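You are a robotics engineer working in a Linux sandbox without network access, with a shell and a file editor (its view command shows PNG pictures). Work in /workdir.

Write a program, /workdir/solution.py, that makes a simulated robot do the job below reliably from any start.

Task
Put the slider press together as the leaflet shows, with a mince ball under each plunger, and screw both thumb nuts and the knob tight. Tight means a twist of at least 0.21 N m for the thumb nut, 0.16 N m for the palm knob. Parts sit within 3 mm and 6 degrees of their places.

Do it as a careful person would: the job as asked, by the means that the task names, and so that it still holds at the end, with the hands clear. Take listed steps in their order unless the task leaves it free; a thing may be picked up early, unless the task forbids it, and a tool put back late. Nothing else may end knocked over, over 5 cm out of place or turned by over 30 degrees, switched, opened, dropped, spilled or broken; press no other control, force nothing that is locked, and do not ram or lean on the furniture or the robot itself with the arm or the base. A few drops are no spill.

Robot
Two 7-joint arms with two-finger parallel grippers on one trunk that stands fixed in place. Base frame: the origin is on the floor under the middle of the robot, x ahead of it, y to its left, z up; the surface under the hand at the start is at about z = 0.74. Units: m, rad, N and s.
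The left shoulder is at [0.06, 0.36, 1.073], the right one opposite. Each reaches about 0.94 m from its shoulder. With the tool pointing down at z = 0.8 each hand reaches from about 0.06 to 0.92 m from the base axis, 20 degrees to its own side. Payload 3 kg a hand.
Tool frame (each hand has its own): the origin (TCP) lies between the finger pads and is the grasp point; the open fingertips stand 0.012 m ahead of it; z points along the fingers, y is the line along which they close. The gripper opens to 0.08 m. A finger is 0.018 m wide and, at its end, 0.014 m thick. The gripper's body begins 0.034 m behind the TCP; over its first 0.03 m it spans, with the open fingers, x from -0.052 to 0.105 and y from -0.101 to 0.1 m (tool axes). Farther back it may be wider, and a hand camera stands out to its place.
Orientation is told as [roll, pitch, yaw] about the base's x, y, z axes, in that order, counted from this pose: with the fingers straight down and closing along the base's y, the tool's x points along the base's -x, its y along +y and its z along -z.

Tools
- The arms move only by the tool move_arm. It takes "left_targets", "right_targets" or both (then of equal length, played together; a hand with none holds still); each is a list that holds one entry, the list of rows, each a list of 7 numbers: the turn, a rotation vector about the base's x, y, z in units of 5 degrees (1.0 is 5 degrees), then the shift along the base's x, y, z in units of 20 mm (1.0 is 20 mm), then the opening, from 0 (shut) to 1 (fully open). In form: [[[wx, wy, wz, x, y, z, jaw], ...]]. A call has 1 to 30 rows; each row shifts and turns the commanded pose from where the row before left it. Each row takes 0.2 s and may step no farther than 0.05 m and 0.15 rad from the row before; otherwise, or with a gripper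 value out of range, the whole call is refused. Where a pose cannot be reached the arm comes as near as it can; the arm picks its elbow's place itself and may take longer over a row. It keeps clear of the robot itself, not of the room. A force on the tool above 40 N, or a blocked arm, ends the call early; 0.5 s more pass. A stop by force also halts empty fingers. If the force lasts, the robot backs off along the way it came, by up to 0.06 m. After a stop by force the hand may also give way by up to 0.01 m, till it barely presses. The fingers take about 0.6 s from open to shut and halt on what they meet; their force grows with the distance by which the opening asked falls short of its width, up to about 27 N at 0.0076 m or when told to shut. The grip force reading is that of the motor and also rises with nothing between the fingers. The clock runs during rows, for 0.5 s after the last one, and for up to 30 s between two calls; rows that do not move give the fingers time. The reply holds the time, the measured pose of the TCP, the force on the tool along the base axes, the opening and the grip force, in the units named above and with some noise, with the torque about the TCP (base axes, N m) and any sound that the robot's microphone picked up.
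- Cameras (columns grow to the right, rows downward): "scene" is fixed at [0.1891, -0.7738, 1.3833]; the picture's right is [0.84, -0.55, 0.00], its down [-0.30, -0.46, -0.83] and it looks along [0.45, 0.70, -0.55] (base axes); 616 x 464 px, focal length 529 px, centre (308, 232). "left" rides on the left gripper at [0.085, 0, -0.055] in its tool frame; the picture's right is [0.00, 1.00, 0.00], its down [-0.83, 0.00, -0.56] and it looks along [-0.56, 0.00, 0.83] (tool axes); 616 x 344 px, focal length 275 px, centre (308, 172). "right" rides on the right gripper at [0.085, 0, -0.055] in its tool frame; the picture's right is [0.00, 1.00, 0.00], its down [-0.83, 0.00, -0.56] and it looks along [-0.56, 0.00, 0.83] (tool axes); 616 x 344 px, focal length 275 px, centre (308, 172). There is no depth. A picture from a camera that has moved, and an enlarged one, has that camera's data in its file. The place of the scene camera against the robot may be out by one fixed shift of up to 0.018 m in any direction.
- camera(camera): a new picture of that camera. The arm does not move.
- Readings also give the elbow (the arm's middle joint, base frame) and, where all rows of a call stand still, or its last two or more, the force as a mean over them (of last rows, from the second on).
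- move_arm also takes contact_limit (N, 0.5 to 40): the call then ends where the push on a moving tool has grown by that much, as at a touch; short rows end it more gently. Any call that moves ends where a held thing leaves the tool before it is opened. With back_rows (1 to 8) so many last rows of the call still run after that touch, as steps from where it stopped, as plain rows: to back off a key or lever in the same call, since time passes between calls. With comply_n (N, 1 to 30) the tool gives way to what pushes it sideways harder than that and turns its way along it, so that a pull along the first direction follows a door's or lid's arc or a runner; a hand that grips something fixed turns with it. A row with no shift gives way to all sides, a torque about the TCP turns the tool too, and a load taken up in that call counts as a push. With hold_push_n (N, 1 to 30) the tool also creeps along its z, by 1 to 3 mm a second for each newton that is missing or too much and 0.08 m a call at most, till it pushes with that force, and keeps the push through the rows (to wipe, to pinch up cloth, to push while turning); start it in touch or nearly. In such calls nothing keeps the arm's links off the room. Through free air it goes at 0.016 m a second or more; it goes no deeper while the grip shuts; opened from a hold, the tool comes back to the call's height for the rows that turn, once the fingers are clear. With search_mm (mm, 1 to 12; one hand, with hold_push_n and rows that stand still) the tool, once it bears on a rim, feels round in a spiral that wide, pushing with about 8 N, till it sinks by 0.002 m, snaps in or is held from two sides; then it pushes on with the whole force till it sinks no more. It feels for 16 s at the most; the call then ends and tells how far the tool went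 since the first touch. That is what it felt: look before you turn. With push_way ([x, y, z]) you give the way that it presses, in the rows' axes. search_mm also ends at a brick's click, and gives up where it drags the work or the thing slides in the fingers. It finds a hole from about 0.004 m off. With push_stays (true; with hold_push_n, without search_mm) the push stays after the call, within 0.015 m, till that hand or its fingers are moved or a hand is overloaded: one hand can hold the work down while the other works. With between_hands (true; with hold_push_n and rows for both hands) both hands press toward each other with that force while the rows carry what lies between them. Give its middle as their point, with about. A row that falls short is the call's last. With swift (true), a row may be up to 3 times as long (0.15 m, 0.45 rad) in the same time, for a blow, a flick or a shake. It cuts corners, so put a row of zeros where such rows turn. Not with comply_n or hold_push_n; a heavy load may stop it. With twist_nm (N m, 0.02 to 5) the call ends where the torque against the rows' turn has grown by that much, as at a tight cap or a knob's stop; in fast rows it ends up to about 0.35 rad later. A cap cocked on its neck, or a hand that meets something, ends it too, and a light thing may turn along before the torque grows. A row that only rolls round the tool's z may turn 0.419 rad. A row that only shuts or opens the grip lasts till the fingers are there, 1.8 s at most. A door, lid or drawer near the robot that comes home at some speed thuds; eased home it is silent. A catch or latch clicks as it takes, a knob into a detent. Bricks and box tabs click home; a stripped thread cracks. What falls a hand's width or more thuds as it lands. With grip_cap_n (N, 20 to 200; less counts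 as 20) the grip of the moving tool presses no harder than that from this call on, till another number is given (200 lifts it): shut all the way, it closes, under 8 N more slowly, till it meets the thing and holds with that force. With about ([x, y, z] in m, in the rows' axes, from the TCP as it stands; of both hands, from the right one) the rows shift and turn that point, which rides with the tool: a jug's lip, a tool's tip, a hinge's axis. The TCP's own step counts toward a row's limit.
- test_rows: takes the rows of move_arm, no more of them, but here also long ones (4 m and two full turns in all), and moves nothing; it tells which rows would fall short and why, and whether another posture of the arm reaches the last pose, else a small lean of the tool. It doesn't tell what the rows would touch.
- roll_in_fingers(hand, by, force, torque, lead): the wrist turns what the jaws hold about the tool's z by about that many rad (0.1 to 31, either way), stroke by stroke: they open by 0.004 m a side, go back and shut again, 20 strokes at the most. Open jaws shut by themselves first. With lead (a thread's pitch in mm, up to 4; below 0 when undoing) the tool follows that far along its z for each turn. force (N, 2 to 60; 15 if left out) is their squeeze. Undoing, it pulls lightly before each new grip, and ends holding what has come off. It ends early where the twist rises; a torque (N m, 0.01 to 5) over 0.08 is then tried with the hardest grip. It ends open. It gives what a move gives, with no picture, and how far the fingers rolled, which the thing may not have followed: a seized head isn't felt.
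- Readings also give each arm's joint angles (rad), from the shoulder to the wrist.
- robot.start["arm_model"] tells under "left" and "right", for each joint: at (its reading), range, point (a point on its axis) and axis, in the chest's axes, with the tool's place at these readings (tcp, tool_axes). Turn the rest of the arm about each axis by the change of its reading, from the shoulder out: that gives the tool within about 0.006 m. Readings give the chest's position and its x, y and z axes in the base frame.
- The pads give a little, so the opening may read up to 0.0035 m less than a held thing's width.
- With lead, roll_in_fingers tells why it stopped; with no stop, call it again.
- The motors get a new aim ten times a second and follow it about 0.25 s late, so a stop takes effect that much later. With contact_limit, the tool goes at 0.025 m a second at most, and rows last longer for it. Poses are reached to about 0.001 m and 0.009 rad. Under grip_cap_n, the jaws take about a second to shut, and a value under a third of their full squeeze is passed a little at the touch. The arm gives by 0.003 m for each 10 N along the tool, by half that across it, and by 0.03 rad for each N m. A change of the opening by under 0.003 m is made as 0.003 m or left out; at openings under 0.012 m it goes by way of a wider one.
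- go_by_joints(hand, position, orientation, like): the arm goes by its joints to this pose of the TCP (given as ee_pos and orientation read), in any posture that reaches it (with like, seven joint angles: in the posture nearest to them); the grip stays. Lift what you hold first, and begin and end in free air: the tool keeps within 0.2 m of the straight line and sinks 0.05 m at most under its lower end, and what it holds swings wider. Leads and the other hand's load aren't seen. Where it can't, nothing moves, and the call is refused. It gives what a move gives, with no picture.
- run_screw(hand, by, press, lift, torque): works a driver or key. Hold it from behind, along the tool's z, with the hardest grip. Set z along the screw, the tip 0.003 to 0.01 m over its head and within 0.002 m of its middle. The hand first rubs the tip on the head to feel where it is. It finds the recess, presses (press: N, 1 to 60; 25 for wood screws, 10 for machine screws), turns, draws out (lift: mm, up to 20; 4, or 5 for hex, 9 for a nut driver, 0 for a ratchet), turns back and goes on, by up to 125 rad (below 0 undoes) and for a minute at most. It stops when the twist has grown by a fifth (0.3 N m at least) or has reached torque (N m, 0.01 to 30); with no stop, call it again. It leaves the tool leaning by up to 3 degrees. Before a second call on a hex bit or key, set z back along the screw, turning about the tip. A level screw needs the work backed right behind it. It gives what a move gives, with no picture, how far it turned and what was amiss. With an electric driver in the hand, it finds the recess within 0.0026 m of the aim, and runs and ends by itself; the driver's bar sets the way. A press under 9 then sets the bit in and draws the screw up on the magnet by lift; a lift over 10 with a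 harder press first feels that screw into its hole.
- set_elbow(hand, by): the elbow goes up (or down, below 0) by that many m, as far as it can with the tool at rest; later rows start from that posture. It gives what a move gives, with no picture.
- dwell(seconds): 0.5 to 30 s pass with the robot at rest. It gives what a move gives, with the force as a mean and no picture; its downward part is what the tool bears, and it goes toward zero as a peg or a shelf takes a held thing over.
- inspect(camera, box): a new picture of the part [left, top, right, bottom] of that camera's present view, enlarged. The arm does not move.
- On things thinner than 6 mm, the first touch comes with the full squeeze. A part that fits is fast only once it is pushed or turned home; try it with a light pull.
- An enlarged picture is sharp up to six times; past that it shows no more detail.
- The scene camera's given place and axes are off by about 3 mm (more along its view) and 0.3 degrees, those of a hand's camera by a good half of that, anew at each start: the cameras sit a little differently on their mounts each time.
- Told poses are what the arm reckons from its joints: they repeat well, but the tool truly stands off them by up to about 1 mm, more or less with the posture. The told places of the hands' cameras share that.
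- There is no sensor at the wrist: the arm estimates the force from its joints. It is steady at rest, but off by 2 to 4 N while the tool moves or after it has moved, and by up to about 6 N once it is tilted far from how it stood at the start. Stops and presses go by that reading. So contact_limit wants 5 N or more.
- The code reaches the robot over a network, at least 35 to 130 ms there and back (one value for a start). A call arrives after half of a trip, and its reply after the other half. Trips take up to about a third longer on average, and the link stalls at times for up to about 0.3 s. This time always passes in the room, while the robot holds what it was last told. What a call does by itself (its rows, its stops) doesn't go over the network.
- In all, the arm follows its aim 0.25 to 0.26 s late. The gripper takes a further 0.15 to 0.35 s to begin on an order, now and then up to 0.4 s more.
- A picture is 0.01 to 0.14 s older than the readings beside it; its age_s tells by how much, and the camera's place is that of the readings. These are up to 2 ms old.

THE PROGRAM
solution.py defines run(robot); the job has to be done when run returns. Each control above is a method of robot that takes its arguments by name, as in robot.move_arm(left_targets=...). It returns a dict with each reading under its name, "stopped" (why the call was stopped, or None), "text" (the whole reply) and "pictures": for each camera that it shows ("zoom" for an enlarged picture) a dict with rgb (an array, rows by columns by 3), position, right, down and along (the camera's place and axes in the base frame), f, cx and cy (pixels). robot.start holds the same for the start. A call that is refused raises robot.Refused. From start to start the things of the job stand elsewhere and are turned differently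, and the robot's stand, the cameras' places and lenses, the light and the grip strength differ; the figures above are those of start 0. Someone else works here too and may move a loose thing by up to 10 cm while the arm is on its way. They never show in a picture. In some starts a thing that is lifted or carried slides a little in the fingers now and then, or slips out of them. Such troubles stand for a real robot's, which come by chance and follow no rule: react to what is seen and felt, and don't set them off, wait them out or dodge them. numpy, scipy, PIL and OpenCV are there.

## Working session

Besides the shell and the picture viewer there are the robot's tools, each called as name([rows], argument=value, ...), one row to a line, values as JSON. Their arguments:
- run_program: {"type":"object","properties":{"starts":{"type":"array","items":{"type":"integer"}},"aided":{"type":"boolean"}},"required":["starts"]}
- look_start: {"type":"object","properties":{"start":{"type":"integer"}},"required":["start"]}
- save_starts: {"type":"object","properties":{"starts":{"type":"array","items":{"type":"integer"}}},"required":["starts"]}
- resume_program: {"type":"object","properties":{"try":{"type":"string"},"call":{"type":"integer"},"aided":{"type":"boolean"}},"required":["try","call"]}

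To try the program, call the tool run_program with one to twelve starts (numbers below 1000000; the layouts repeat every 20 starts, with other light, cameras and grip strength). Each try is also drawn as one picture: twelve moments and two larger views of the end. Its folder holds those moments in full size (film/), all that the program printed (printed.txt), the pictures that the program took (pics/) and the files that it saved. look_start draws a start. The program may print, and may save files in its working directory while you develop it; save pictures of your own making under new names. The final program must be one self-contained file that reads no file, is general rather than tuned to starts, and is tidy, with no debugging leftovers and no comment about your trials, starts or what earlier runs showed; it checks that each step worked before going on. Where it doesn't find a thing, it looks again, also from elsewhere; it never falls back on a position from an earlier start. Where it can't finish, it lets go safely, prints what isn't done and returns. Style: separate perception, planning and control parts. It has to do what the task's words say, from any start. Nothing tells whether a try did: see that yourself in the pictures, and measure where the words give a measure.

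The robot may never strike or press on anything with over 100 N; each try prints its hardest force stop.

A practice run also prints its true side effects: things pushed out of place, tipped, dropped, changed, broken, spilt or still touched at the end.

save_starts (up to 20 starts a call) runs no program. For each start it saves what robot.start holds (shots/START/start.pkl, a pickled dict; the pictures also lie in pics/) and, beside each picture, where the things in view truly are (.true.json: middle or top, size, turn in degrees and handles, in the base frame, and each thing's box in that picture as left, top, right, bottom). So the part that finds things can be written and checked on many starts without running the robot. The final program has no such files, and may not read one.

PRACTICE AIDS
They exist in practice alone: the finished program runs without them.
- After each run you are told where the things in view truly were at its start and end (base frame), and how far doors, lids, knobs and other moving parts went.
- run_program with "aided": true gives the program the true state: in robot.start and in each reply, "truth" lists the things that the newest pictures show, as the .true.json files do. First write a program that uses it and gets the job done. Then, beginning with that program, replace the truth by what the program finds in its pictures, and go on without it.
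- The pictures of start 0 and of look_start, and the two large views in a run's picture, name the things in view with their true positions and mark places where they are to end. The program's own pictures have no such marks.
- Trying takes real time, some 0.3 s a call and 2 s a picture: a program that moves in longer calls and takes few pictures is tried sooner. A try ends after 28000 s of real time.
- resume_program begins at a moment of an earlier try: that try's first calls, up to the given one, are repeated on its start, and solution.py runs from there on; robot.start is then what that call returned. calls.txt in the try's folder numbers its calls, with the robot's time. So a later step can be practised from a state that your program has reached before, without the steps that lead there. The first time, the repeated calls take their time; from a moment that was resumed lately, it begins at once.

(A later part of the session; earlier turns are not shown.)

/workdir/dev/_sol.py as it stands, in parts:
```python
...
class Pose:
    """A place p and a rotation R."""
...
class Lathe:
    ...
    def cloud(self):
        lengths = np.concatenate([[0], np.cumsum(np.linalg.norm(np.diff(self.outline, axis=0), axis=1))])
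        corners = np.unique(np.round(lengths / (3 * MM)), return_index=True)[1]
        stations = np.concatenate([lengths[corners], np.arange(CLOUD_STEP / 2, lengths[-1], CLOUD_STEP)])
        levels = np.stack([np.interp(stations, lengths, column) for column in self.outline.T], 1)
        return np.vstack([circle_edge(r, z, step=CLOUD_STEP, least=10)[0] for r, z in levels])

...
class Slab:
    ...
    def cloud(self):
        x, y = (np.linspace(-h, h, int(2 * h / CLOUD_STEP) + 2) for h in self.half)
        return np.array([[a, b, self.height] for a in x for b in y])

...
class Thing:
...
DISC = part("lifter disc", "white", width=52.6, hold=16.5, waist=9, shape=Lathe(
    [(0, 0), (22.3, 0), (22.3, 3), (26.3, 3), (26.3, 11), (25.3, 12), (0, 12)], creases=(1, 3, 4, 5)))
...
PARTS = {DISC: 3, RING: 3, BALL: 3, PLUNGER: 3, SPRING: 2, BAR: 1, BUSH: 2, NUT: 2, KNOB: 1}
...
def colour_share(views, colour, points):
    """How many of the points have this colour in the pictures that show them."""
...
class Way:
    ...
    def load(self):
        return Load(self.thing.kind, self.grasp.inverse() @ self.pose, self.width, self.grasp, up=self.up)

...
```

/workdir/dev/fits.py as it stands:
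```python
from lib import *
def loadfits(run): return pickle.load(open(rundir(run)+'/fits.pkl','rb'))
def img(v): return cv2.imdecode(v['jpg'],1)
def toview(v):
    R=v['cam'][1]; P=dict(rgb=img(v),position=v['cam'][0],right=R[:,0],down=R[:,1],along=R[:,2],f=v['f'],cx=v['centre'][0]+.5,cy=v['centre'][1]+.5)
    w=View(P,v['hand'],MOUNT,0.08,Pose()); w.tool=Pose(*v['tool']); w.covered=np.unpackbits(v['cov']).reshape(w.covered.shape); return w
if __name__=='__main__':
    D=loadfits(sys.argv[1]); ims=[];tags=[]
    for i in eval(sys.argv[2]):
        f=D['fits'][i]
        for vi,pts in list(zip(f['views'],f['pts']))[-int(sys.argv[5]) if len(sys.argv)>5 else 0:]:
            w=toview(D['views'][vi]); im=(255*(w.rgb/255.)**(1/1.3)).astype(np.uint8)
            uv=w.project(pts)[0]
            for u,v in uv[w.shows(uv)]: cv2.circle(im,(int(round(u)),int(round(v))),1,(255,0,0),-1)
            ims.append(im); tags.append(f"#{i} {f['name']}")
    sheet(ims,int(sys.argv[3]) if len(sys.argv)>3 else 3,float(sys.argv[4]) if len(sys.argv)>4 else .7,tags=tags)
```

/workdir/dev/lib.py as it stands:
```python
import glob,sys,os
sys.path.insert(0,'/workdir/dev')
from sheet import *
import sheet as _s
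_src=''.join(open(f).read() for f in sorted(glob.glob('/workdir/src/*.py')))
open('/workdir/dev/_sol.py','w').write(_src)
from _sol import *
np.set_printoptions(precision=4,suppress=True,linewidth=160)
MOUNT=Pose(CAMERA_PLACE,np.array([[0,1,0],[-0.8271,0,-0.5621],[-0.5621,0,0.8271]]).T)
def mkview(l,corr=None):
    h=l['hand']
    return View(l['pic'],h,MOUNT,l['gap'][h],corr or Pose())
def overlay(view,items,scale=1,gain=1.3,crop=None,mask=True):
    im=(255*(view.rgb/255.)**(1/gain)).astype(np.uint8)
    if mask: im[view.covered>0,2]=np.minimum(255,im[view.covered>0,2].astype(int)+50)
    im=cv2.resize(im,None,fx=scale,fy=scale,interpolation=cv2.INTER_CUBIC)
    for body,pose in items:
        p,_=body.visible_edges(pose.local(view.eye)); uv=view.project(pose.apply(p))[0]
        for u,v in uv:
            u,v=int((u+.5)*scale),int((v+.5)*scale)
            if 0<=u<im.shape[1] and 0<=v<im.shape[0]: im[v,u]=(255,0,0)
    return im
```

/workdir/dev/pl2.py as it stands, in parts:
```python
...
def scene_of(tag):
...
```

```bash
cd /workdir; cat src/90_job.py; cat src/80_handling.py
```

```text
# ======================================================================================
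# The job
# ======================================================================================

class Job:
    MOST_MOVES, MOST_MISHAPS_IN_A_ROW = 120, 9

    def __init__(self, robot):
        link = Link(robot)
        self.arms = [Arm(link, hand) for hand in HANDS]
        self.steps, self.done = leaflet_steps(), []
        self.handler, self.surveys = None, 0

    def steps_left(self):
        return [left for step in self.steps if (left := [place for place in step if place not in self.done])]

    def free_hands(self):
        """Puts down what a hand still holds, and takes both hands up out of the way."""
        for arm in self.arms:
            if arm.load and arm.holds_load():
                self.handler.lift(arm)
                self.handler.put_down(arm)
            arm.load = None
            if arm.reading("grasp_force") > 1.5:
                arm.set_fingers(opening_to_leave(arm.gap))
            if self.handler:
                self.handler.send_to_rest(arm)

    def take_stock(self):
        """Looks the table over, and looks closely at each part that has turned up somewhere new."""
        self.free_hands()
        for arm in self.arms:
            arm.want_opening(FULL_OPENING)
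        self.surveys += 1
        scene, guesses = survey(self.arms, self.handler and self.handler.scene, self.done, self.surveys - 1)
        self.handler = Handler(self.arms, scene)
        places = self.steps_left()[0]
        for guess in guesses + [Thing(place.kind, place.pose(scene.base)) for place in places]:
            is_new = all(np.linalg.norm(guess.middle - thing.middle) > 0.025 for thing in scene.loose)
            if guess in scene.loose or is_new and scene.missing(guess.kind):
                self.handler.study(guess)
        for thing, place in product(scene.loose, places):
            if place.kind not in THREADS and place.holds(scene.base, thing):
                scene.loose.remove(thing)
                self.done.append(place)

    def advance(self):
        """Fits the next part, or moves one so that the work can go on."""
        handler, steps = self.handler, self.steps_left()
        planner, kind = handler.planner(), steps[0][0].kind
        if not any(thing.kind is kind for thing in handler.scene.loose):
            raise Mishap(f"no {kind.name} was found")
        if fitting := planner.begun_fitting(steps[0]):
            handler.fit(*fitting)
        elif move := planner.next_clearing() or planner.next_rescue(steps):
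            handler.park(*move)
        elif fitting := planner.next_fitting(steps[0]):
            handler.fit(*fitting)
        elif move := planner.next_detour(steps[0]):
            handler.park(*move)
        else:
            for arm in self.arms:
                arm.reach.failed.clear()
            raise Mishap(f"no hand can bring a {kind.name} to its place")

    def work(self):
        mishaps, in_doubt = 0, True
        for _ in range(self.MOST_MOVES):
            if not self.steps_left() or mishaps >= self.MOST_MISHAPS_IN_A_ROW:
                return
            filled = len(self.done)
            try:
                (self.take_stock if in_doubt else self.advance)()
                in_doubt = False
            except Mishap as mishap:
                print(f"Looking again: {mishap}.")
                mishaps, in_doubt = mishaps + 1, True
            if len(self.done) > filled:
                mishaps = 0


def run(robot):
    job = Job(robot)
    job.work()
    for _ in range(3):
        try:
            job.free_hands()
            break
        except Mishap as mishap:
            print(f"The hands are not at rest: {mishap}.")
    missing = [f"{len(step)} x {step[0].kind.name}" for step in job.steps_left()]
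    print("Not fitted: " + ", ".join(missing) if missing else "The press is put together.")


# ======================================================================================
# Control: taking a part, putting it down and fitting it
# ======================================================================================

class Handler:
    """Handles parts with one hand at a time, and keeps the scene up to date with that."""

    def __init__(self, arms, scene):
        self.arms, self.scene = arms, scene

    def planner(self):
        return Planner(self.scene, [arm.reach for arm in self.arms])

    def send_to_rest(self, arm):
        if distance(arm.tool, arm.reach.rest) > 0.02:
            corners = route(arm.reach, Obstacles(self.scene), arm.tool, arm.reach.rest, arm.gap, arm.load)
            arm.swing_elbow_for(corners, where=corners[0])
            if not arm.run(corners, 0.036):
                arm.untangle()

    def travel(self, arm, goal, then=(), opening=None):
        """Sends the other hand to rest, and this one over everything to the goal."""
        for other in self.arms:
            if other is not arm:
                self.send_to_rest(other)
        gap = max(arm.gap, opening or 0)
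        arm.travel(route(arm.reach, Obstacles(self.scene), arm.tool, goal, gap, arm.load), then, opening)

    def look_from(self, arm, spots, *clouds, then=(), opening=None, margin=0.012):
        """Close pictures of the clouds from the tool's poses, lifted as far as they need be."""
        obstacles, gap = Obstacles(self.scene), opening or arm.gap

        def is_clear(tool):
            room = arm.load and obstacles.load_clearance(arm.load.carried(tool))
            return min(obstacles.hand_clearance(arm.reach, tool, gap), 1 if room is None else room) > 0.008

        spots = [spot for spot in spots if arm.reach.slack(spot) > 0] or spots[:1]
        rise = next((rise for rise in np.arange(0, 0.16, 0.01)
                     if len(spots) == 1 or all(is_clear(spot.raised(rise)) for spot in spots)), 0.16)
        self.travel(arm, spots[0].raised(rise), then, opening)
        views = []
        for spot in spots:
            if views:
                arm.move(spot.raised(rise), step=0.025)
            views += [arm.close_up(points, margin) for points in clouds]
        return [view.behind(arm.load.carried(view.tool)) if arm.load else view for view in views]

    def study(self, guess):
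        """Looks from three sides at a part whose pose is in doubt; the scene gets what is really there."""
        scene, listed = self.scene, self.scene.loose
        scene.loose = scene.without(guess).loose + [guess]
        arm, (spots, _) = max(((arm, viewpoints(scene, arm.reach, arm.mount, guess)) for arm in self.arms),
                              key=lambda option: option[1][1])
        if not spots:
            scene.loose = listed
            return None
        if distance(arm.tool, spots[-1]) < distance(arm.tool, spots[0]):
            spots.reverse()
        views, size = [], np.ptp(guess.kind.body.cloud, axis=0).max() / 2 + 0.02
        try:
            for spot in spots:
                self.travel(arm, spot, opening=FULL_OPENING)
                views.append(arm.close_up(guess.middle + size * np.vstack([np.eye(3), -np.eye(3)])))
        finally:
            scene.loose = scene.without(guess).loose
        if thing := identify(views, scene, guess):
            scene.loose.append(thing)
        return thing

    def refit(self, thing, views, grasp, reach, spins=1):
        """Measures a thing anew; returns the grasp moved along with it."""
        around = self.scene.neighbours(thing)
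        lift = (0.2 if thing.kind is BALL else 1.2) * MM
        fit = fit_part([view.among(around) for view in views], thing, reach, lift, spins)
        if fit.support < (0.25 if thing.kind is BALL else 0.4):
            self.scene.loose = self.scene.without(thing).loose
            raise Mishap(f"the {thing.kind.name} is not where it was")
        motion, thing.pose = motion_between(thing.kind, thing.pose, fit.pose), fit.pose
        return motion @ grasp

    def arm_for(self, way):
        return self.arms[HANDS.index(way.reach.hand)]

    def take(self, way):
        """Closes the fingers on the thing."""
        arm, thing, kind = self.arm_for(way), way.thing, way.thing.kind
        thing.pose = way.pose
        top = max(thing.cloud()[:, 2].max(), way.grasp.p[2])
        hover = way.grasp.at_height(top + 0.05)
        spots = either_side(hover, 0.03) if kind is SPRING else [hover]
        views = self.look_from(arm, spots, thing.cloud(), then=[way.grasp], opening=way.opening, margin=0.015)
        grasp = self.refit(thing, views, way.grasp, 8 * MM, spins=12)
        arm.move(grasp.at_height(arm.tool.p[2]), grasp.at_height(top + 0.02), step=0.02)
        if arm.feel_down(grasp.p[2]) > 3 * MM:
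            arm.reach.failed.append(grasp)
            raise Mishap(f"the hand met something beside the {kind.name}")
        grasp = self.refit(thing, views + [arm.close_up(thing.cloud())], grasp, 4 * MM)
        if distance(arm.tool, grasp, 0.02) > 1.3 * MM:
            arm.line_up(grasp, drop=0, tries=1)
        self.scene.loose = self.scene.without(thing).loose
        self.grip(arm, way)

    def grip(self, arm, way):
        thing, kind, only_pinched = way.thing, way.thing.kind, way.load.only_pinched
        arm.shut_fingers(gently=kind is BALL)
        least = min(8 * MM, way.width / 2) if only_pinched else way.width - (8 if kind is BALL else 4.5) * MM
        if not least < arm.gap < way.width + 3 * MM or arm.reading("grasp_force") < 3:
            raise Mishap(f"the fingers did not close on the {kind.name}")
        if only_pinched:
            arm.load = Load(kind, arm.tool.inverse() @ thing.pose, arm.gap, arm.tool, up=thing.pose.R[2])
            return
        view = arm.close_up(thing.cloud())
        grip = view.tool.inverse() @ thing.pose
        if kind is BALL:
            grip = grip.shifted([0, -grip.apply(kind.height / 2 * UP)[1], 0])
        else:
            fit = fit_held(view, kind, grip, may_have_slid=False)
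            if fit.support < 0.55 and (other := find_held(view, kind, grip)).support > fit.support + 0.12:
                fit = other
            grip = fit.pose
        arm.load = Load(kind, grip, arm.gap, arm.tool, view, fit_held(view, kind, grip, may_have_slid=False))

    def lift(self, arm, by=0.02):
        """Lifts the part; one that is stuck fast is given up, lest the press come along."""
        if not arm.run([arm.tool.raised(by)], 0.005, contact_limit=12):
            kind, arm.load = arm.load.kind, None
            raise Mishap(f"the {kind.name} did not come up with the hand")

    def watch_load(self, arm):
        """Checks that the part is still in the fingers, and follows it where it has slid."""
        load = arm.load
        for _ in range(3):
            if not arm.holds_load():
                raise Mishap(f"the {load.kind.name} slipped out of the fingers")
            if not load.follow(arm.close_up(load.carried(arm.tool).cloud(), margin=0.01)):
                return

    def let_go(self, arm):
        """Opens the fingers and lifts them off the part; returns the part as it was left."""
        load, arm.load = arm.load, None
        thing = load.carried(arm.tool)
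        arm.set_fingers(opening_to_leave(load.gap))
        arm.move(arm.tool.at_height(max(thing.cloud()[:, 2].max(), arm.tool.p[2]) + 0.035), step=0.015)
        return thing

    def put_down(self, arm, wanted=None):
        """Leaves the part on the table, on the wanted spot if it can."""
        load = arm.load
        resting, stance = self.planner().putting_down(arm.reach, load, arm.tool, wanted)
        pose = stance @ load.grip
        self.travel(arm, stance.raised(0.025), then=[stance])
        self.watch_load(arm)
        arm.move(load.tool_for(pose.raised(0.015)), step=0.01)
        short = arm.feel_down(load.tool_for(pose).p[2] - (0 if load.kind is BALL else 1 * MM), step=0.003)
        if short > 0.02:
            arm.reach.failed.append(stance)
            raise Mishap(f"something is in the way of the {load.kind.name}")
        thing = self.let_go(arm)
        if stance is load.origin:
            arm.reach.failed.append(stance)
        if pose.tilt < 1 * DEG and lean_of(stance) < 20 * DEG and short < 4 * MM and not load.only_pinched:
            self.scene.loose.append(thing)
            self.refit(thing, [arm.close_up(thing.cloud(), margin=0.015)], stance, 8 * MM, spins=12)
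        elif not self.study(resting):
            raise Mishap(f"the {load.kind.name} did not stay where it was put")

    def park(self, way, spot):
        self.take(way)
        self.lift(self.arm_for(way))
        self.put_down(self.arm_for(way), spot)

    def locate(self, arm, place, tool, then=()):
        """Measures from close by what the part has to be lined up with; returns the pictures."""
        scene, wide = self.scene, place.mouth < 0.1
        body, extent = landmark(place, scene.base)
        spots = [tool.raised(0.04), tool] if wide else either_side(tool, 0.035)
        own = {BALL: RING, PLUNGER: RING, KNOB: BAR}.get(place.kind)
        around = [thing for thing in scene.fitted()
                  if thing.kind is not own or np.linalg.norm((thing.pose.p - place.pose(scene.base).p)[:2]) > 0.02]
        views = self.look_from(arm, spots, extent, then=then, margin=0.008)
        fit = fit_landmark([view.among(around) for view in views], body, scene.base)
        if fit.support < 0.25:
            raise Mishap(f"the place for the {place.kind.name} is not where it was")
        scene.base = fit.pose
        return views

    def locate_posts(self, arm):
        """Measures the base by the tops of both posts."""
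        scene = self.scene
        across = scene.base.yaw + np.pi / 2
        middle = Pose(scene.base.apply((BASE.height + 0.075) * UP), tool_axes(wrap(across, np.pi)))
        tops = [scene.base.apply(box_corners(np.array([[x - 0.02, -0.02, 0.125], [x + 0.02, 0.02, BASE.height]])))
                for x in (-POST_X, POST_X)]
        views = self.look_from(arm, either_side(middle, 0.05), *tops, margin=0.004)
        fit = fit_landmark([view.among(scene.fitted()) for view in views], POSTS, scene.base)
        if fit.support < 0.35:
            raise Mishap("the posts are not where they were")
        scene.base = fit.pose

    def centre_bar(self, arm, place):
        """Shifts the end of the bar, which lies loosely, till the post stands in the middle of its hole."""
        scene, opening = self.scene, opening_to_take(BAR.width)
        for _ in range(3):
            tools = [scene.base @ Pose([place.x, 0, BAR_FOOT + BAR.hold], tool_axes(yaw)) for yaw in (0, np.pi)]
            tools = [tool for tool in tools if arm.reach.slack(tool) > 0 and not arm.reach.has_failed_near(tool)]
            if not tools:
                return
            tool = scene.base.inverse() @ min(tools, key=lambda tool: abs(arm.reach.twist(tool)))
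            arm.want_opening(opening)
            views = self.locate(arm, place, (scene.base @ tool).raised(0.06), then=[scene.base @ tool])
            along, across = hole_offset(views, scene.base, place)
            if max(abs(along), abs(across)) < 1.2 * MM:
                return
            tool = scene.base @ tool
            arm.move(tool.at_height(arm.tool.p[2]), step=0.02)
            arm.line_up(tool.shifted(along * scene.base.R[:, 0]).raised(0.004))
            if arm.feel_down(tool.p[2]) > 3 * MM:
                raise Mishap("the hand met something beside the press bar")
            arm.shut_fingers()
            if abs(along) > 1 * MM:
                arm.line_up(tool, drop=0, tries=2)
            arm.set_fingers(opening)

    def centre_ball(self, arm, place):
        """Rolls the ball under the fingertips to the middle of its ring, lest the plunger tip over on it."""
        scene = self.scene
        under = next(other for other in scene.done if other.kind is BALL and other.x == place.x)
        tools = [scene.base @ Pose([place.x, 0, place.foot + 0.012], tool_axes(spin)) for spin in spins_of(BALL)]
        tool, _ = best_stance(arm.reach, Obstacles(replace(scene, done=[p for p in scene.done if p is not under])), tools, 0)
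        for _ in range(3 if tool else 0):
            arm.want_opening(0)
            aside = ball_offset(self.locate(arm, place, tool.raised(0.05).shifted(-0.045 * tool.R[:, 0])), scene, under)
            if np.linalg.norm(aside) < 1.8 * MM:
                return
            over = Pose(place.pose(scene.base).p + aside, tool.R).at_height(tool.p[2])
            self.travel(arm, over.raised(0.035), then=[over])
            arm.line_up(over.raised(0.016), tries=2)
            if arm.feel_down(over.p[2] - 3 * MM, step=0.003) > 8 * MM:
                raise Mishap("the fingers met something above the mince ball")
            arm.move(arm.tool.shifted(-2 * aside).raised(-0.7 * MM), step=0.003)
            arm.move(arm.tool.raised(0.035), step=0.015)

    def insert(self, arm, place):
        """Brings the part to its place and lowers it till it is home."""
        scene, load, kind = self.scene, arm.load, place.kind
        stance, _ = self.planner().stance(arm.reach, load, place.pose(scene.base, place.release_height(load.grip)))
        if stance is None:
            raise Mishap(f"there is no room to fit the {kind.name}")
        spin = (scene.base.inverse() @ stance @ load.grip).yaw

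        def tool_at(height, nudge=(0, 0)):
            return load.tool_for(place.pose(scene.base, height, spin).shifted([*nudge, 0]))

        for attempt, nudge in enumerate(np.array([(0, 0), (0, 0), (1, 0), (-1, 0), (0, 1), (0, -1)]) * 1.2 * MM):
            if kind is BAR:
                self.travel(arm, tool_at(place.mouth + 0.017), then=[stance])
            elif attempt < 2:
                self.locate(arm, place, tool_at(place.mouth + 0.022), then=[stance])
            self.watch_load(arm)
            arm.line_up(tool_at(place.mouth + 0.003, nudge))
            if kind is BAR and arm.feel_down(tool_at(place.stop + 0.018).p[2]) < 2.5 * MM:
                arm.line_up(tool_at(place.stop + 0.002), arm_length=POST_X)
            short = self.lower(arm, place)
            if short < {SPRING: 25, BUSH: 7}.get(kind, 2.5) * MM:
                return
            self.lift(arm, tool_at(place.mouth + 0.017).p[2] - arm.tool.p[2])
            if kind is BUSH and attempt and short < 15 * MM:
                break
        raise Mishap(f"the {kind.name} does not go into its place")

    def lower(self, arm, place, is_stuck=False):
        """Lowers the part into its place; returns how far it stays short of it."""
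        load = arm.load
        end = load.tool_for(place.pose(self.scene.base, place.release_height(load.grip),
                                       (self.scene.base.inverse() @ arm.tool @ load.grip).yaw)).p[2]
        short = arm.feel_down(end) if arm.tool.p[2] > end else 0
        if place.kind in TWISTED_IN and (is_stuck or short > 2.5 * MM) and arm.holds_load() and lean_of(arm.tool) < 8 * DEG:
            springs_give = 2 * MM if place.kind is BUSH else 0
            short = arm.twist_down(end - springs_give, load.carried(arm.tool).middle) - springs_give
        return short

    def screw_tight(self, arm, place):
        """Turns the nut or knob that stands on its thread till it is tight, and lets go of it."""
        kind, load, arm.load = place.kind, arm.load, None
        thread, seat, foot = THREADS[kind], place.pose(self.scene.base).p, load.carried(arm.tool).pose.p[2]
        arm.set_fingers(opening_to_take(kind.width))
        height = foot
        for _ in range(30):
            over = [*seat[:2], max(height, seat[2]) + kind.hold]
            met_resistance = arm.roll(over, thread)
            if (met_resistance or height < seat[2] - thread.pitch) and all(arm.nip_up(over, thread) for _ in range(2)):
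                break
            height -= thread.pitch / (4 if met_resistance else 2)
        else:
            raise Mishap(f"the {kind.name} did not come tight")
        arm.move(arm.tool.at_height(foot + kind.height + 0.035), step=0.015)

    def seated(self, arm, place, spin):
        """Whether a picture shows the part in its place."""
        scene, kind = self.scene, place.kind
        thing = Thing(kind, place.pose(scene.base, spin=spin))
        view = arm.close_up(thing.cloud(), margin=0.008).among(scene.neighbours(thing))
        if kind is BALL:
            return shows_mince(view, thing.pose.apply(kind.height * UP))
        fit = fit_part([view], thing, 5 * MM, spins=12, tilt=0 if kind in TWISTED_IN else 3 * DEG)
        return fit.support > 0.35 and place.holds(scene.base, Thing(kind, fit.pose))

    def fit(self, way, place):
        arm, kind = self.arm_for(way), place.kind
        begun = place.has_begun(self.scene.base, way.thing)
        if kind is BAR:
            self.locate_posts(arm)
        elif kind is BUSH and not begun:
            self.centre_bar(arm, place)
        elif kind is PLUNGER:
            self.centre_ball(arm, place)
        self.take(way)
        if not begun:
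            self.lift(arm)
            self.insert(arm, place)
        elif self.lower(arm, place, is_stuck=kind is BUSH) > 2.5 * MM and kind in THREADS:
            raise Mishap(f"the {kind.name} does not go onto its thread")
        spin = (self.scene.base.inverse() @ arm.tool @ arm.load.grip).yaw
        if kind in THREADS:
            self.screw_tight(arm, place)
        else:
            self.let_go(arm)
        if not self.seated(arm, place, spin):
            raise Mishap(f"the {kind.name} does not sit in its place")
        self.scene.done.append(place)
```

View /workdir/v/a.png

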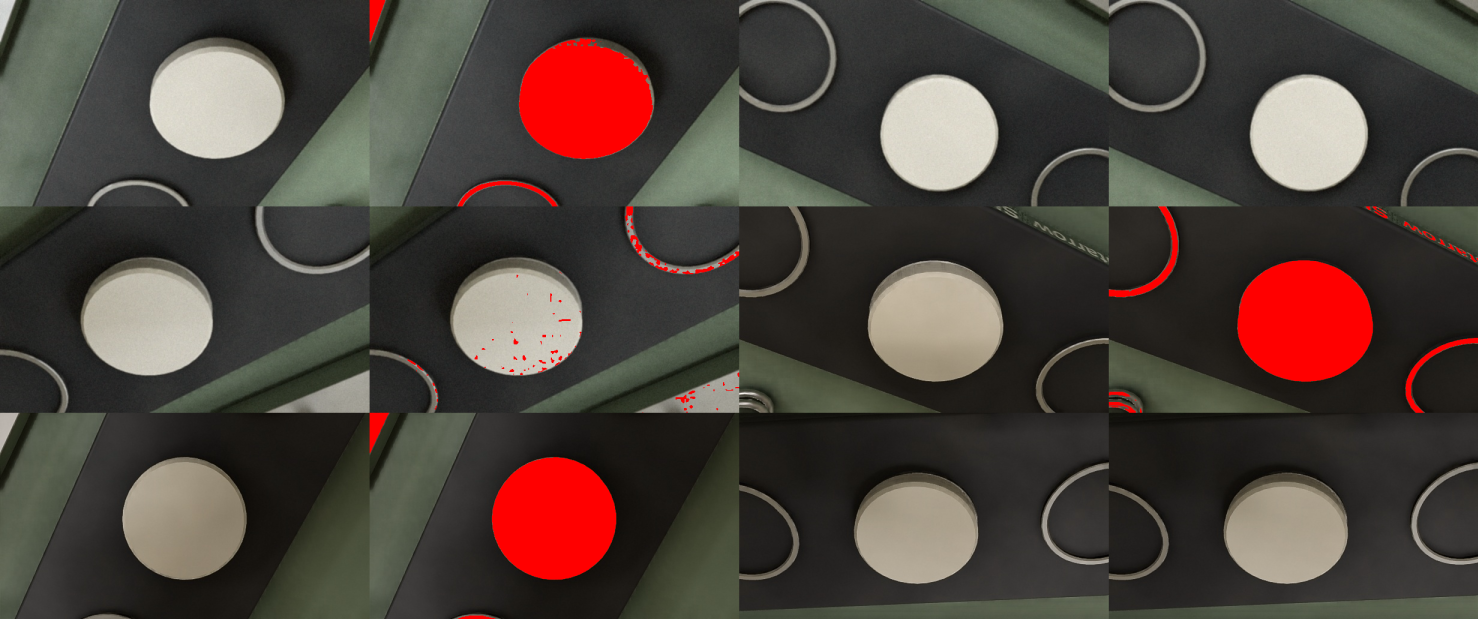

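```bash
cd /workdir; for d in runs/039_* runs/040_* runs/042_*; do awk -v d=$d '/ STUDY /{s=$0; b=""} /best sup/{b=$0} /STUDIED None/{ if (b!="") {match(b,/sup[0-9.]+/); v=substr(b,RSTART+3,4)+0; if (v>0.4) print d, s, b} }' $d/trace.txt; done | cut -c6-140
```

```text
040_start64 [547 714] STUDY bush [ 642. -274.  880.] [556 729]     best sup0.57 n164 tilt89
040_start79 [659 851] STUDY bush [540. 132. 880.] [668 865]     best sup0.65 n45 tilt61
042_start96 [80 122] STUDY disc [ 468.  -140.   766.3] [89 143]     best sup0.62 n993 tilt1
042_start96 [125 267] STUDY disc [ 474.4 -133.6  763.9] [139 293]     best sup0.69 n1002 tilt0
042_start96 [254 440] STUDY disc [ 462.  -130.   766.3] [263 458]     best sup0.69 n935 tilt1
042_start96 [263 458] STUDY disc [480. -72. 840.] [272 471]     best sup0.52 n416 tilt171
042_start96 [401 739] STUDY disc [ 486.  -128.   766.3] [410 765]     best sup0.64 n959 tilt1
042_start96 [437 872] STUDY disc [ 474.4 -128.8  764. ] [447 923]     best sup0.68 n997 tilt0
042_start96 [558 1091] STUDY disc [ 470.  -140.   766.3] [567 1114]     best sup0.59 n960 tilt1
042_start96 [604 1244] STUDY disc [ 474.2 -129.   763.9] [613 1258]     best sup0.69 n968 tilt1
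042_start96 [718 1414] STUDY disc [ 462.  -132.   766.3] [727 1434]     best sup0.66 n999 tilt1
042_start96 [742 1470] STUDY disc [480. -74. 840.] [757 1527]     best sup0.55 n531 tilt1
042_start96 [892 1768] STUDY disc [ 486.  -128.   766.3] [901 1789]     best sup0.64 n964 tilt1
042_start96 [924 1866] STUDY disc [ 474.5 -128.6  764. ] [934 1916]     best sup0.65 n973 tilt1
042_start96 [1043 2078] STUDY disc [ 470.  -140.   766.3] [1052 2100]     best sup0.62 n957 tilt1
042_start96 [1071 2140] STUDY disc [ 462. -200.  840.] [1080 2182]     best sup0.56 n668 tilt3
042_start96 [1093 2231] STUDY disc [ 474.2 -129.   764.1] [1102 2245]     best sup0.68 n953 tilt1
042_start96 [1206 2401] STUDY disc [ 462.  -130.   766.3] [1215 2420]     best sup0.58 n994 tilt3
```

```bash
cd /workdir/dev; cat > id2.py <<'E'
from fits import *
K={k.name:k for k in PARTS}
for d in sorted(glob.glob('/workdir/runs/04[02]_start*')):
    if not os.path.exists(d+'/fits.pkl'): continue
    D=pickle.load(open(d+'/fits.pkl','rb'))
    for s in D['studies']:
        k=K[s['kind']]
        if k.colour=='steel': continue
        t=Thing(k,Pose(*(s['out'] or s['guess']))); inner=t.middle+0.7*(t.cloud()-t.middle)
        sh=[round(float(colour_share([toview(v)],k.colour,inner)),2) for v in s['views']]
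        if s['out'] or max(sh)>0.4: print(d[-10:],s['call'],k.name.split()[-1],'OK ' if s['out'] else 'no ',sh)
E
python id2.py | cut -c1-100
```

```text
40_start64 556 bush no  [0.65, 0.81, 0.62]
40_start64 574 bush OK  [0.75, 0.79, 0.62]
40_start64 620 bush OK  [0.9, 0.79, 0.19]
40_start64 706 bush OK  [0.83, 0.85, 0.75]
40_start74 518 bush OK  [0.91, 0.7, 0.94]
40_start74 729 knob OK  [0.99, 0.97, 1.0]
40_start76 101 disc OK  [1.0, 1.0, 1.0]
40_start76 114 ball no  [1.0, 1.0, 0.87]
40_start76 183 disc OK  [1.0, 1.0, 1.0]Traceback (most recent call last):
  File "/workdir/dev/id2.py", line 11, in <module>
    if s['out'] or max(sh)>0.4: print(d[-10:],s['call'],k.name.split()[-1],'OK ' if s['out'] else 'no ',sh)
                   ~~~^^^^
ValueError: max() iterable argument is empty
```

```bash
cd /workdir/dev; sed -i 's/if s\[.out.\] or max(sh)>0.4/if s["out"] or max(sh,default=0)>0.4/' id2.py; python id2.py | tail -n +10 | cut -c1-100; grep -n "def is_known\|is_known" ../solution.py; ls -la ../runs/042_start96/ | head -20
```

```text
40_start76 271 plunger OK  [1.0, 0.98, 0.93]
40_start76 478 ball no  [0.52, 0.94, 0.53]
40_start76 487 ball no  [0.7, 0.78, 0.76]
40_start76 499 ball no  [0.76, 0.64, 0.63]
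40_start76 545 ball no  [0.92, 0.7, 0.55]
40_start76 554 ball OK  [0.92, 0.59, 0.56]
40_start76 590 ball no  [0.83, 0.86, 0.53]
40_start76 599 ball OK  [0.89, 0.54, 0.58]
40_start76 639 ball no  [0.52, 0.95, 0.57]
40_start76 648 ball no  [0.7, 0.78, 0.76]
40_start76 662 ball no  [0.83, 0.65, 0.62]
40_start76 709 ball no  [0.93, 0.71, 0.55]
40_start76 723 ball no  [0.74, 0.66, 0.68]
40_start76 772 ball no  [0.84, 0.85, 0.49]
40_start76 781 ball OK  [0.89, 0.56, 0.57]
40_start76 823 ball no  [1.0, 0.99, 0.91]
40_start76 832 ball OK  [0.67, 0.74, 0.89]
40_start76 870 ball no  [0.94, 0.72, 0.62]
40_start76 879 ball OK  [0.9, 0.55, 0.55]
40_start79 77 disc OK  [1.0, 1.0, 1.0]
40_start79 166 disc OK  [1.0, 1.0, 1.0]
40_start79 464 plunger OK  [1.0, 1.0, 1.0]
40_start79 668 bush no  [0.66, 0.71, 0.54]
40_start79 678 bush OK  [0.54, 0.78, 0.78]
40_start79 894 nut OK  [0.88, 0.89, 0.9]
40_start79 933 nut no  [0.8, 0.34, 0.54]
40_start79 953 nut OK  [0.0, 0.0, 0.08]
40_start88 658 nut OK  [1.0, 1.0, 0.99]
40_start97 747 knob OK  [1.0, 0.97, 1.0]
42_start81 126 disc OK  [1.0, 1.0, 1.0]
42_start81 797 knob OK  [0.97, 1.0, 1.0]
42_start84 837 bush OK  [0.7, 0.92, 0.92]
42_start86 111 disc OK  [1.0, 1.0, 1.0]
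42_start89 668 knob OK  [0.97, 1.0, 0.99]
42_start90 350 plunger OK  [1.0, 1.0, 0.83]
42_start90 658 nut OK  [1.0, 1.0, 0.91]
42_start96 89 disc no  [0.84, 0.0, 0.02]
42_start96 125 ball OK  [0.99, 1.0, 0.94]
42_start96 139 disc no  [1.0, 1.0, 0.0]
42_start96 263 disc no  [0.83, 0.0, 0.56]
42_start96 295 disc no  [0.0, 0.0, 1.0]
42_start96 410 disc no  [0.88, 0.0, 0.0]
42_start96 423 disc no  [0.27, 0.05, 0.69]
42_start96 437 disc no  [0.26, 0.09, 0.5]
42_start96 447 disc no  [1.0, 0.0, 0.76]
42_start96 567 disc no  [0.86, 0.0, 0.0]
42_start96 604 ball OK  [1.0, 1.0, 0.97]
42_start96 613 disc no  [0.54, 0.0, 1.0]
42_start96 727 disc no  [0.8, 0.0, 0.62]
42_start96 779 disc no  [1.0, 0.0, 0.0]
42_start96 901 disc no  [0.88, 0.0, 0.0]
42_start96 910 disc no  [0.25, 0.01, 0.69]
42_start96 924 disc no  [0.26, 0.08, 0.5]
42_start96 934 disc no  [1.0, 0.0, 1.0]
42_start96 1052 disc no  [0.86, 0.0, 0.53]
42_start96 1093 ball OK  [1.0, 0.99, 0.96]
42_start96 1102 disc no  [0.08, 0.0, 1.0]
42_start96 1215 disc no  [0.82, 0.0, 0.81]
42_start96 1270 disc no  [1.0, 1.0, 0.0]
1287:    is_known = any(other.kind is kind and np.linalg.norm(other.middle - thing.middle) < 0.8 * min(kind.height, kind.girth)
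1289:    return thing if fit.support > 0.4 and fit.count > 100 and has_its_colour(thing, 0.5) and not is_known else None
total 28616
drwxr-xr-x   4 agent agent     4096 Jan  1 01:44 .
drwxr-xr-x 132 agent agent     4096 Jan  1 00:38 ..
-rw-r--r--   1 agent agent    29754 Jan  1  1970 calls.txt
-rw-r--r--   1 agent agent        0 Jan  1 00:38 fault.txt
drwxr-xr-x   2 agent agent     4096 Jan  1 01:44 film
-rw-r--r--   1 agent agent  1527123 Jan  1  1970 film.png
-rw-r--r--   1 agent agent 27489561 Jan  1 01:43 fits.pkl
drwxr-xr-x   2 agent agent    36864 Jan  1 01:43 pics
-rw-r--r--   1 agent agent      677 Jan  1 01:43 printed.txt
-rw-r--r--   1 agent agent   137738 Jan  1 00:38 solution.py
-rw-r--r--   1 agent agent    49008 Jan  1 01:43 trace.txt
```

```bash
cd /workdir/dev; ls ../runs/042_start96/pics | sed -n 95,125p | tr '\n' ' '; sed -n 128,142p ../runs/042_start96/calls.txt | cut -c1-100; grep -n "class View" -A75 ../src/40_edges.py; sed -n 1,10p ../src/50_survey.py
```

```text
1020_zoom.json 1020_zoom.png 1024_zoom.json 1024_zoom.png 1027_zoom.json 1027_zoom.png 1031_zoom.json 1031_zoom.png 1035_zoom.json 1035_zoom.png 1037_zoom.json 1037_zoom.png 1038_zoom.json 1038_zoom.png 1045_zoom.json 1045_zoom.png 1047_zoom.json 1047_zoom.png 1048_zoom.json 1048_zoom.png 104_zoom.json 104_zoom.png 1052_zoom.json 1052_zoom.png 1056_zoom.json 1056_zoom.png 1062_zoom.json 1062_zoom.png 1067_zoom.json 1067_zoom.png 1074_zoom.json 128 279.1 s move_arm
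129 279.2 s inspect
130 279.4 s test_rows
131 284.0 s move_arm
132 284.0 s inspect
133 284.9 s move_arm
134 286.2 s go_by_joints
135 287.2 s go_by_joints
136 288.2 s go_by_joints
137 288.3 s test_rows
138 293.3 s move_arm
139 293.4 s inspect
140 307.2 s move_arm
141 308.0 s move_arm
142 309.2 s go_by_joints
19:class View:
20-    """One picture from a hand's camera, with the poses of the camera and of the tool."""
21-
22-    def __init__(self, picture, hand, mount, gap, correction):
23-        self.told = camera_pose(picture)
24-        self.camera = self.told @ correction
25-        self.f = float(picture["f"])
26-        self.centre = np.array([picture["cx"], picture["cy"]], float) - 0.5
27-        self.rgb = np.asarray(picture["rgb"])
28-        self.hand, self.tool = hand, self.told @ mount.inverse()
29-        self.covered = np.zeros(self.rgb.shape[:2], np.uint8)
30-        self.around = []
31-        for hull in finger_hulls(gap):
32-            self.cover(self.tool.apply(hull))
33-
34-    @property
35-    def eye(self):
36-        return self.camera.p
37-
38-    def project(self, points):
39-        """Pixel indices and depths of points."""
40-        local = self.camera.local(points)
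41-        return self.centre + self.f * local[..., :2] / np.maximum(local[..., 2:], 0.01), local[..., 2]
42-
43-    def rays(self, pixels):
44-        flat = (np.asarray(pixels, float) - self.centre) / self.f
45-        return np.concatenate([flat, np.ones(flat.shape[:-1] + (1,))], -1) @ self.camera.R.T
46-
47-    def on_plane(self, pixels, z):
48-        rays = self.rays(pixels)
49-        return self.eye + rays * (z - self.eye[2]) / np.minimum(rays[..., 2:], -1e-3)
50-
51-    def cover(self, points):
52-        """Marks what lies behind the convex hull of these points as hidden."""
53-        outline = cv2.convexHull(np.clip(np.round(self.project(points)[0]), -8000, 8000).astype(np.int32))
54-        cv2.fillConvexPoly(self.covered, outline, 1)
55-
56-    def behind(self, thing):
57-        """The same view with the thing in the way."""
58-        view = copy.copy(self)
59-        view.covered = self.covered.copy()
60-        for shape, offset in thing.kind.body.members:
61-            points = thing.pose.apply(shape.cloud() + offset)
62-            points = points[self.project(points)[1] > 0.01]
63-            view.cover(points + 1.5 * MM * unit(points - thing.middle))
64-        return view
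65-
66-    def among(self, things):
67-        """The same view with these things known to stand about."""
68-        view = copy.copy(self)
69-        view.around = things
70-        return view
71-
72-    def unhidden(self, points):
73-        return ~hidden_by(self.around, points, self.eye)
74-
75-    def shows(self, pixels, border=2):
76-        height, width = self.covered.shape
77-        u, v = np.moveaxis(np.round(pixels).astype(int), -1, 0)
78-        inside = (u >= border) & (u < width - border) & (v >= border) & (v < height - border)
79-        return inside & (self.covered[np.clip(v, 0, height - 1), np.clip(u, 0, width - 1)] == 0)
80-
81-    def tones(self, blur):
82-        """The picture on a scale where an edge in the shade counts nearly as one in the light."""
83-        return np.log(cv2.GaussianBlur(self.rgb.astype(np.float32), (0, 0), blur) + 25)
84-
85-    @cached_property
86-    def edge_tones(self):
87-        return self.tones(0.8)
88-
89-
90-def sample(image, pixels, how=cv2.INTER_LINEAR):
91-    pixels = pixels.astype(np.float32)
92-    return cv2.remap(image, pixels[..., 0], pixels[..., 1], how, borderMode=cv2.BORDER_REPLICATE)
93-
94-

# ======================================================================================
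# Perception: colours, and a map of the table from several pictures
# ======================================================================================

# ln(red / green) and ln(blue / green), less the same for the table's green.
TINTS = {"green": (0.0, 0.0), "grey": (0.13, 0.15), "purple": (0.5, 0.85),
         "warm": (0.55, -0.33), "brass": (0.42, -1.0), "wood": (0.72, -0.62)}
```

```bash
cd /workdir/dev; cat > id3.py <<'E'
from pl2 import *
import json
D=loadfits('42:96'); sc,steps=scene_of('42:96:1')
pics={}
for f in glob.glob('/workdir/runs/042_start96/pics/*_zoom.json'):
    j=json.load(open(f)); pics[f]=j
print(list(pics.values())[0])
def real(v):
    w=toview(v); best=None
    for f in sorted(pics,key=lambda f:abs(int(os.path.basename(f).split('_')[0])-v['call']))[:10]:
        im=cv2.imread(f[:-4]+'png')[...,::-1]
        if im.shape==w.rgb.shape:
            e=np.abs(im.astype(int)-w.rgb).mean()
            if best is None or e<best[0]: best=(e,im)
    w.rgb=np.ascontiguousarray(best[1]); return w
for s in D['studies']:
    if s['call'] not in (139,934,447,1270): continue
    t=Thing(DISC,Pose(*s['guess'])); inner=t.middle+0.7*(t.cloud()-t.middle)
    print(s['call'],[round(float(colour_share([real(v)],'white',inner)),2) for v in s['views']],[round(float(colour_share([toview(v)],'white',inner)),2) for v in s['views']])
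E
python id3.py 2>&1 | cut -c1-300
```

```text
{'position': [0.5388, -0.063, 1.0374], 'right': [-0.0081, -1.0, 0.0022], 'down': [-0.8292, 0.0079, 0.5589], 'along': [-0.5589, 0.0027, -0.8293], 'f': 721.9, 'cx': 306.7, 'cy': 196.9, 'age_s': 0.046}
139 [0.0, 1.0, 0.0] [1.0, 1.0, 0.0]
447 [0.89, 0.0, 0.0] [1.0, 0.0, 0.76]
934 [0.86, 0.0, 0.0] [1.0, 0.0, 1.0]
1270 [0.0, 0.34, 0.0] [1.0, 1.0, 0.0]
```

```bash
cd /workdir; sed -n 55,133p src/50_survey.py; sed -n 1,75p src/55_finding.py; grep -n "Colours(" src/*.py
```

```text
def patch_kernel(boxes, yaw, cell):
    """Averages over rectangles (along from, to, across from, to; in mm) turned by yaw."""
    boxes = np.array(boxes, float) * MM
    size = np.ceil(np.hypot(np.abs(boxes[:, :2]).max(), np.abs(boxes[:, 2:]).max()) / cell)
    x, y = np.meshgrid(*[np.arange(-size, size + 1) * cell] * 2, indexing="ij")
    along, across = x * np.cos(yaw) + y * np.sin(yaw), y * np.cos(yaw) - x * np.sin(yaw)
    total = sum(np.clip(np.minimum(along - a, b - along) / cell + 0.5, 0, 1)
                * np.clip(np.minimum(across - c, d - across) / cell + 0.5, 0, 1) for a, b, c, d in boxes)
    return np.float32(total / total.sum())


class TableMap:
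    """What the pictures show at each spot of a level plane, averaged over the pictures."""
    CELL = 2 * MM

    def __init__(self, views, low=(0.14, -0.80), high=(1.10, 0.76)):
        self.views, self.colours = views, [Colours(view) for view in views]
        self.low = np.array(low)
        lines = [np.arange(a, b, self.CELL) for a, b in zip(low, high)]
        self.xy = np.stack(np.meshgrid(*lines, indexing="ij"), -1)
        self._plane = (None, None)

    def behind(self, things):
        """The same map without what these things cover in the pictures."""
        table_map = copy.copy(self)
        table_map.views, table_map._plane = [reduce(View.behind, things, view) for view in self.views], (None, None)
        return table_map

    def _sight(self, height):
        if self._plane[0] != height:
            points = np.dstack([self.xy, np.full(self.xy.shape[:2], TABLE_Z + height)])
            sights = []
            for view in self.views:
                pixels, depths = view.project(points)
                steep = (view.eye[2] - TABLE_Z - height) / np.linalg.norm(points - view.eye, axis=-1)
                sights.append((np.float32(pixels), np.float32(view.shows(pixels) * (depths > 0.05) * steep ** 3)))
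            self._plane = (height, sights)
        return self._plane[1]

    def layer(self, name, height):
        sights = self._sight(height)
        total = sum(sample(np.float32(c.layers[name]), pixels) * weight
                    for c, (pixels, weight) in zip(self.colours, sights))
        return total / (sum(weight for _, weight in sights) + 0.01)

    def ring_mean(self, layer, inner, outer):
        return cv2.filter2D(layer, -1, kernel(inner * MM, outer * MM, self.CELL))

    def spot(self, name, height, inside, outside):
        """High where a round patch of the material lies with none of it around (sizes in mm)."""
        layer = self.layer(name, height * MM)
        return self.ring_mean(layer, *inside) - self.ring_mean(layer, *outside)

    def pattern(self, layer, inside, outside, yaws):
        """The same for a pattern of rectangles, in its best direction: scores and directions."""
        best, best_yaws = np.full(layer.shape, -9, np.float32), np.zeros(layer.shape)
        for yaw in yaws:
            score = sum(sign * cv2.filter2D(layer, -1, patch_kernel(boxes, yaw, self.CELL))
                        for sign, boxes in ((1, inside), (-1, outside)))
            best_yaws[score > best] = yaw
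            best = np.maximum(best, score)
        return best, best_yaws

    def strip(self, layer, length, width, rim, step=6):
        a, b = length / 2, width / 2
        around = [(-a - rim, a + rim, b, b + rim), (-a - rim, a + rim, -b - rim, -b),
                  (a, a + rim, -b, b), (-a - rim, -a, -b, b)]
        return self.pattern(layer, [(-a, a, -b, b)], around, np.arange(-90, 90, step) * DEG)

    def peaks(self, score, least, apart, count):
        """The best spots as (place, score, cell), no two nearer than apart."""
        score, found = score.copy(), []
        while len(found) < count and score.max() > least:
            cell = np.unravel_index(np.argmax(score), score.shape)
            found.append((self.xy[cell], float(score[cell]), cell))
            score[np.linalg.norm(self.xy - self.xy[cell], axis=-1) < apart] = -9
        return found


@dataclass
class Room:
    """What stands still: the table's top (its middle and half sizes) and the leaflet's foot."""
    table: Pose
    half: np.ndarray
    leaflet: Pose

    def is_open(self, xy, margin=0.012):
        """Which spots lie on the table, and not under or behind the leaflet."""
        def local(pose):
            return (xy - pose.p[:2]) @ pose.R[:2, :2]

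        area = np.all(np.abs(local(self.table)) < self.half - margin, -1)
        if self.leaflet is not None:
            back, aside = np.moveaxis(local(self.leaflet), -1, 0)
            area &= (back < -0.005) | (np.abs(aside) > LEAFLET_WIDTH / 2 + 0.005)
        return area


def find_room(table_map):
    green = table_map.layer("green", 0.0)
    patches, _ = ndimage.label(cv2.erode(np.uint8(green > 0.6), np.ones((7, 7), np.uint8)))
    top = patches == np.argmax(np.bincount(patches.ravel())[1:]) + 1
    middle, size, angle = cv2.minAreaRect(np.float32(table_map.xy[top]))
    yaw = wrap(angle * DEG, np.pi / 2)
    size = np.array(size if abs(wrap(angle * DEG - yaw, np.pi)) < 0.1 else size[::-1])
    room = Room(upright(*middle, TABLE_Z, yaw), size / 2 + 3 * table_map.CELL, None)
    half = LEAFLET_WIDTH / MM / 2
    score, yaws = table_map.pattern(
        1 - green, [(0, 60, -half, half)],
        [(-20, 0, -half, half), (0, 50, half, half + 60), (0, 50, -half - 60, -half)], np.arange(-45, 46, 2.5) * DEG)
    for place, _, cell in table_map.peaks(score * room.is_open(table_map.xy, 0.05), 0.55, 1, 1):
        room.leaflet = upright(*place, TABLE_Z, yaws[cell])
    return room


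def turning(axis, about, pose):
    """The twist that turns the pose about a line through the point."""
    return np.concatenate([np.cross(axis, pose.p - about), axis])


def fit_part(views, thing, reach, lift=1.2 * MM, spins=1, tilt=0.0):
    """Fits a thing that rests on something; lift and tilt tell how far off these may be.

    A spring's wire only fits at the right spin about its axis, so that many spins are tried.
    """
    kind, pose = thing.kind, thing.pose
    twists, spreads = list(SLIDE_AND_LIFT), [0.05, 0.05, lift]
    lying = abs(pose.axis[2]) < 0.9
    if lying or not kind.round:
        twists.append(turning(UP, thing.middle, pose))
        spreads.append(0.2)
    if lying:
        twists.append(turning(unit(np.cross(UP, pose.axis)), thing.middle, pose))
        spreads.append(0.1)
    elif tilt:
        twists += [turning(axis, thing.middle, pose) for axis in np.eye(3)[:2]]
        spreads += [tilt, tilt]
    if kind is SPRING:
        twists.append(turning(pose.axis, pose.p, pose))
        spreads.append(0.6)
    turns = [upright(0, 0, 0, 2 * np.pi * k / spins) for k in range(spins if kind is SPRING else 1)]

    def best_from(start, within):
        return max((fit_body(views, kind.body, start @ spin, twists, spreads, within) for spin in turns),
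                   key=lambda fit: fit.support)

    rough = best_from(pose, reach)
    if len(turns) < 12:
        return rough
    return max(rough, best_from(rough.pose.at_height(pose.p[2]), 1 * MM), key=lambda fit: fit.support)


src/50_survey.py:73:        self.views, self.colours = views, [Colours(view) for view in views]
src/59_strays.py:65:        hits += list(Colours(view).layers[colour][pixels[:, 1], pixels[:, 0]])
```

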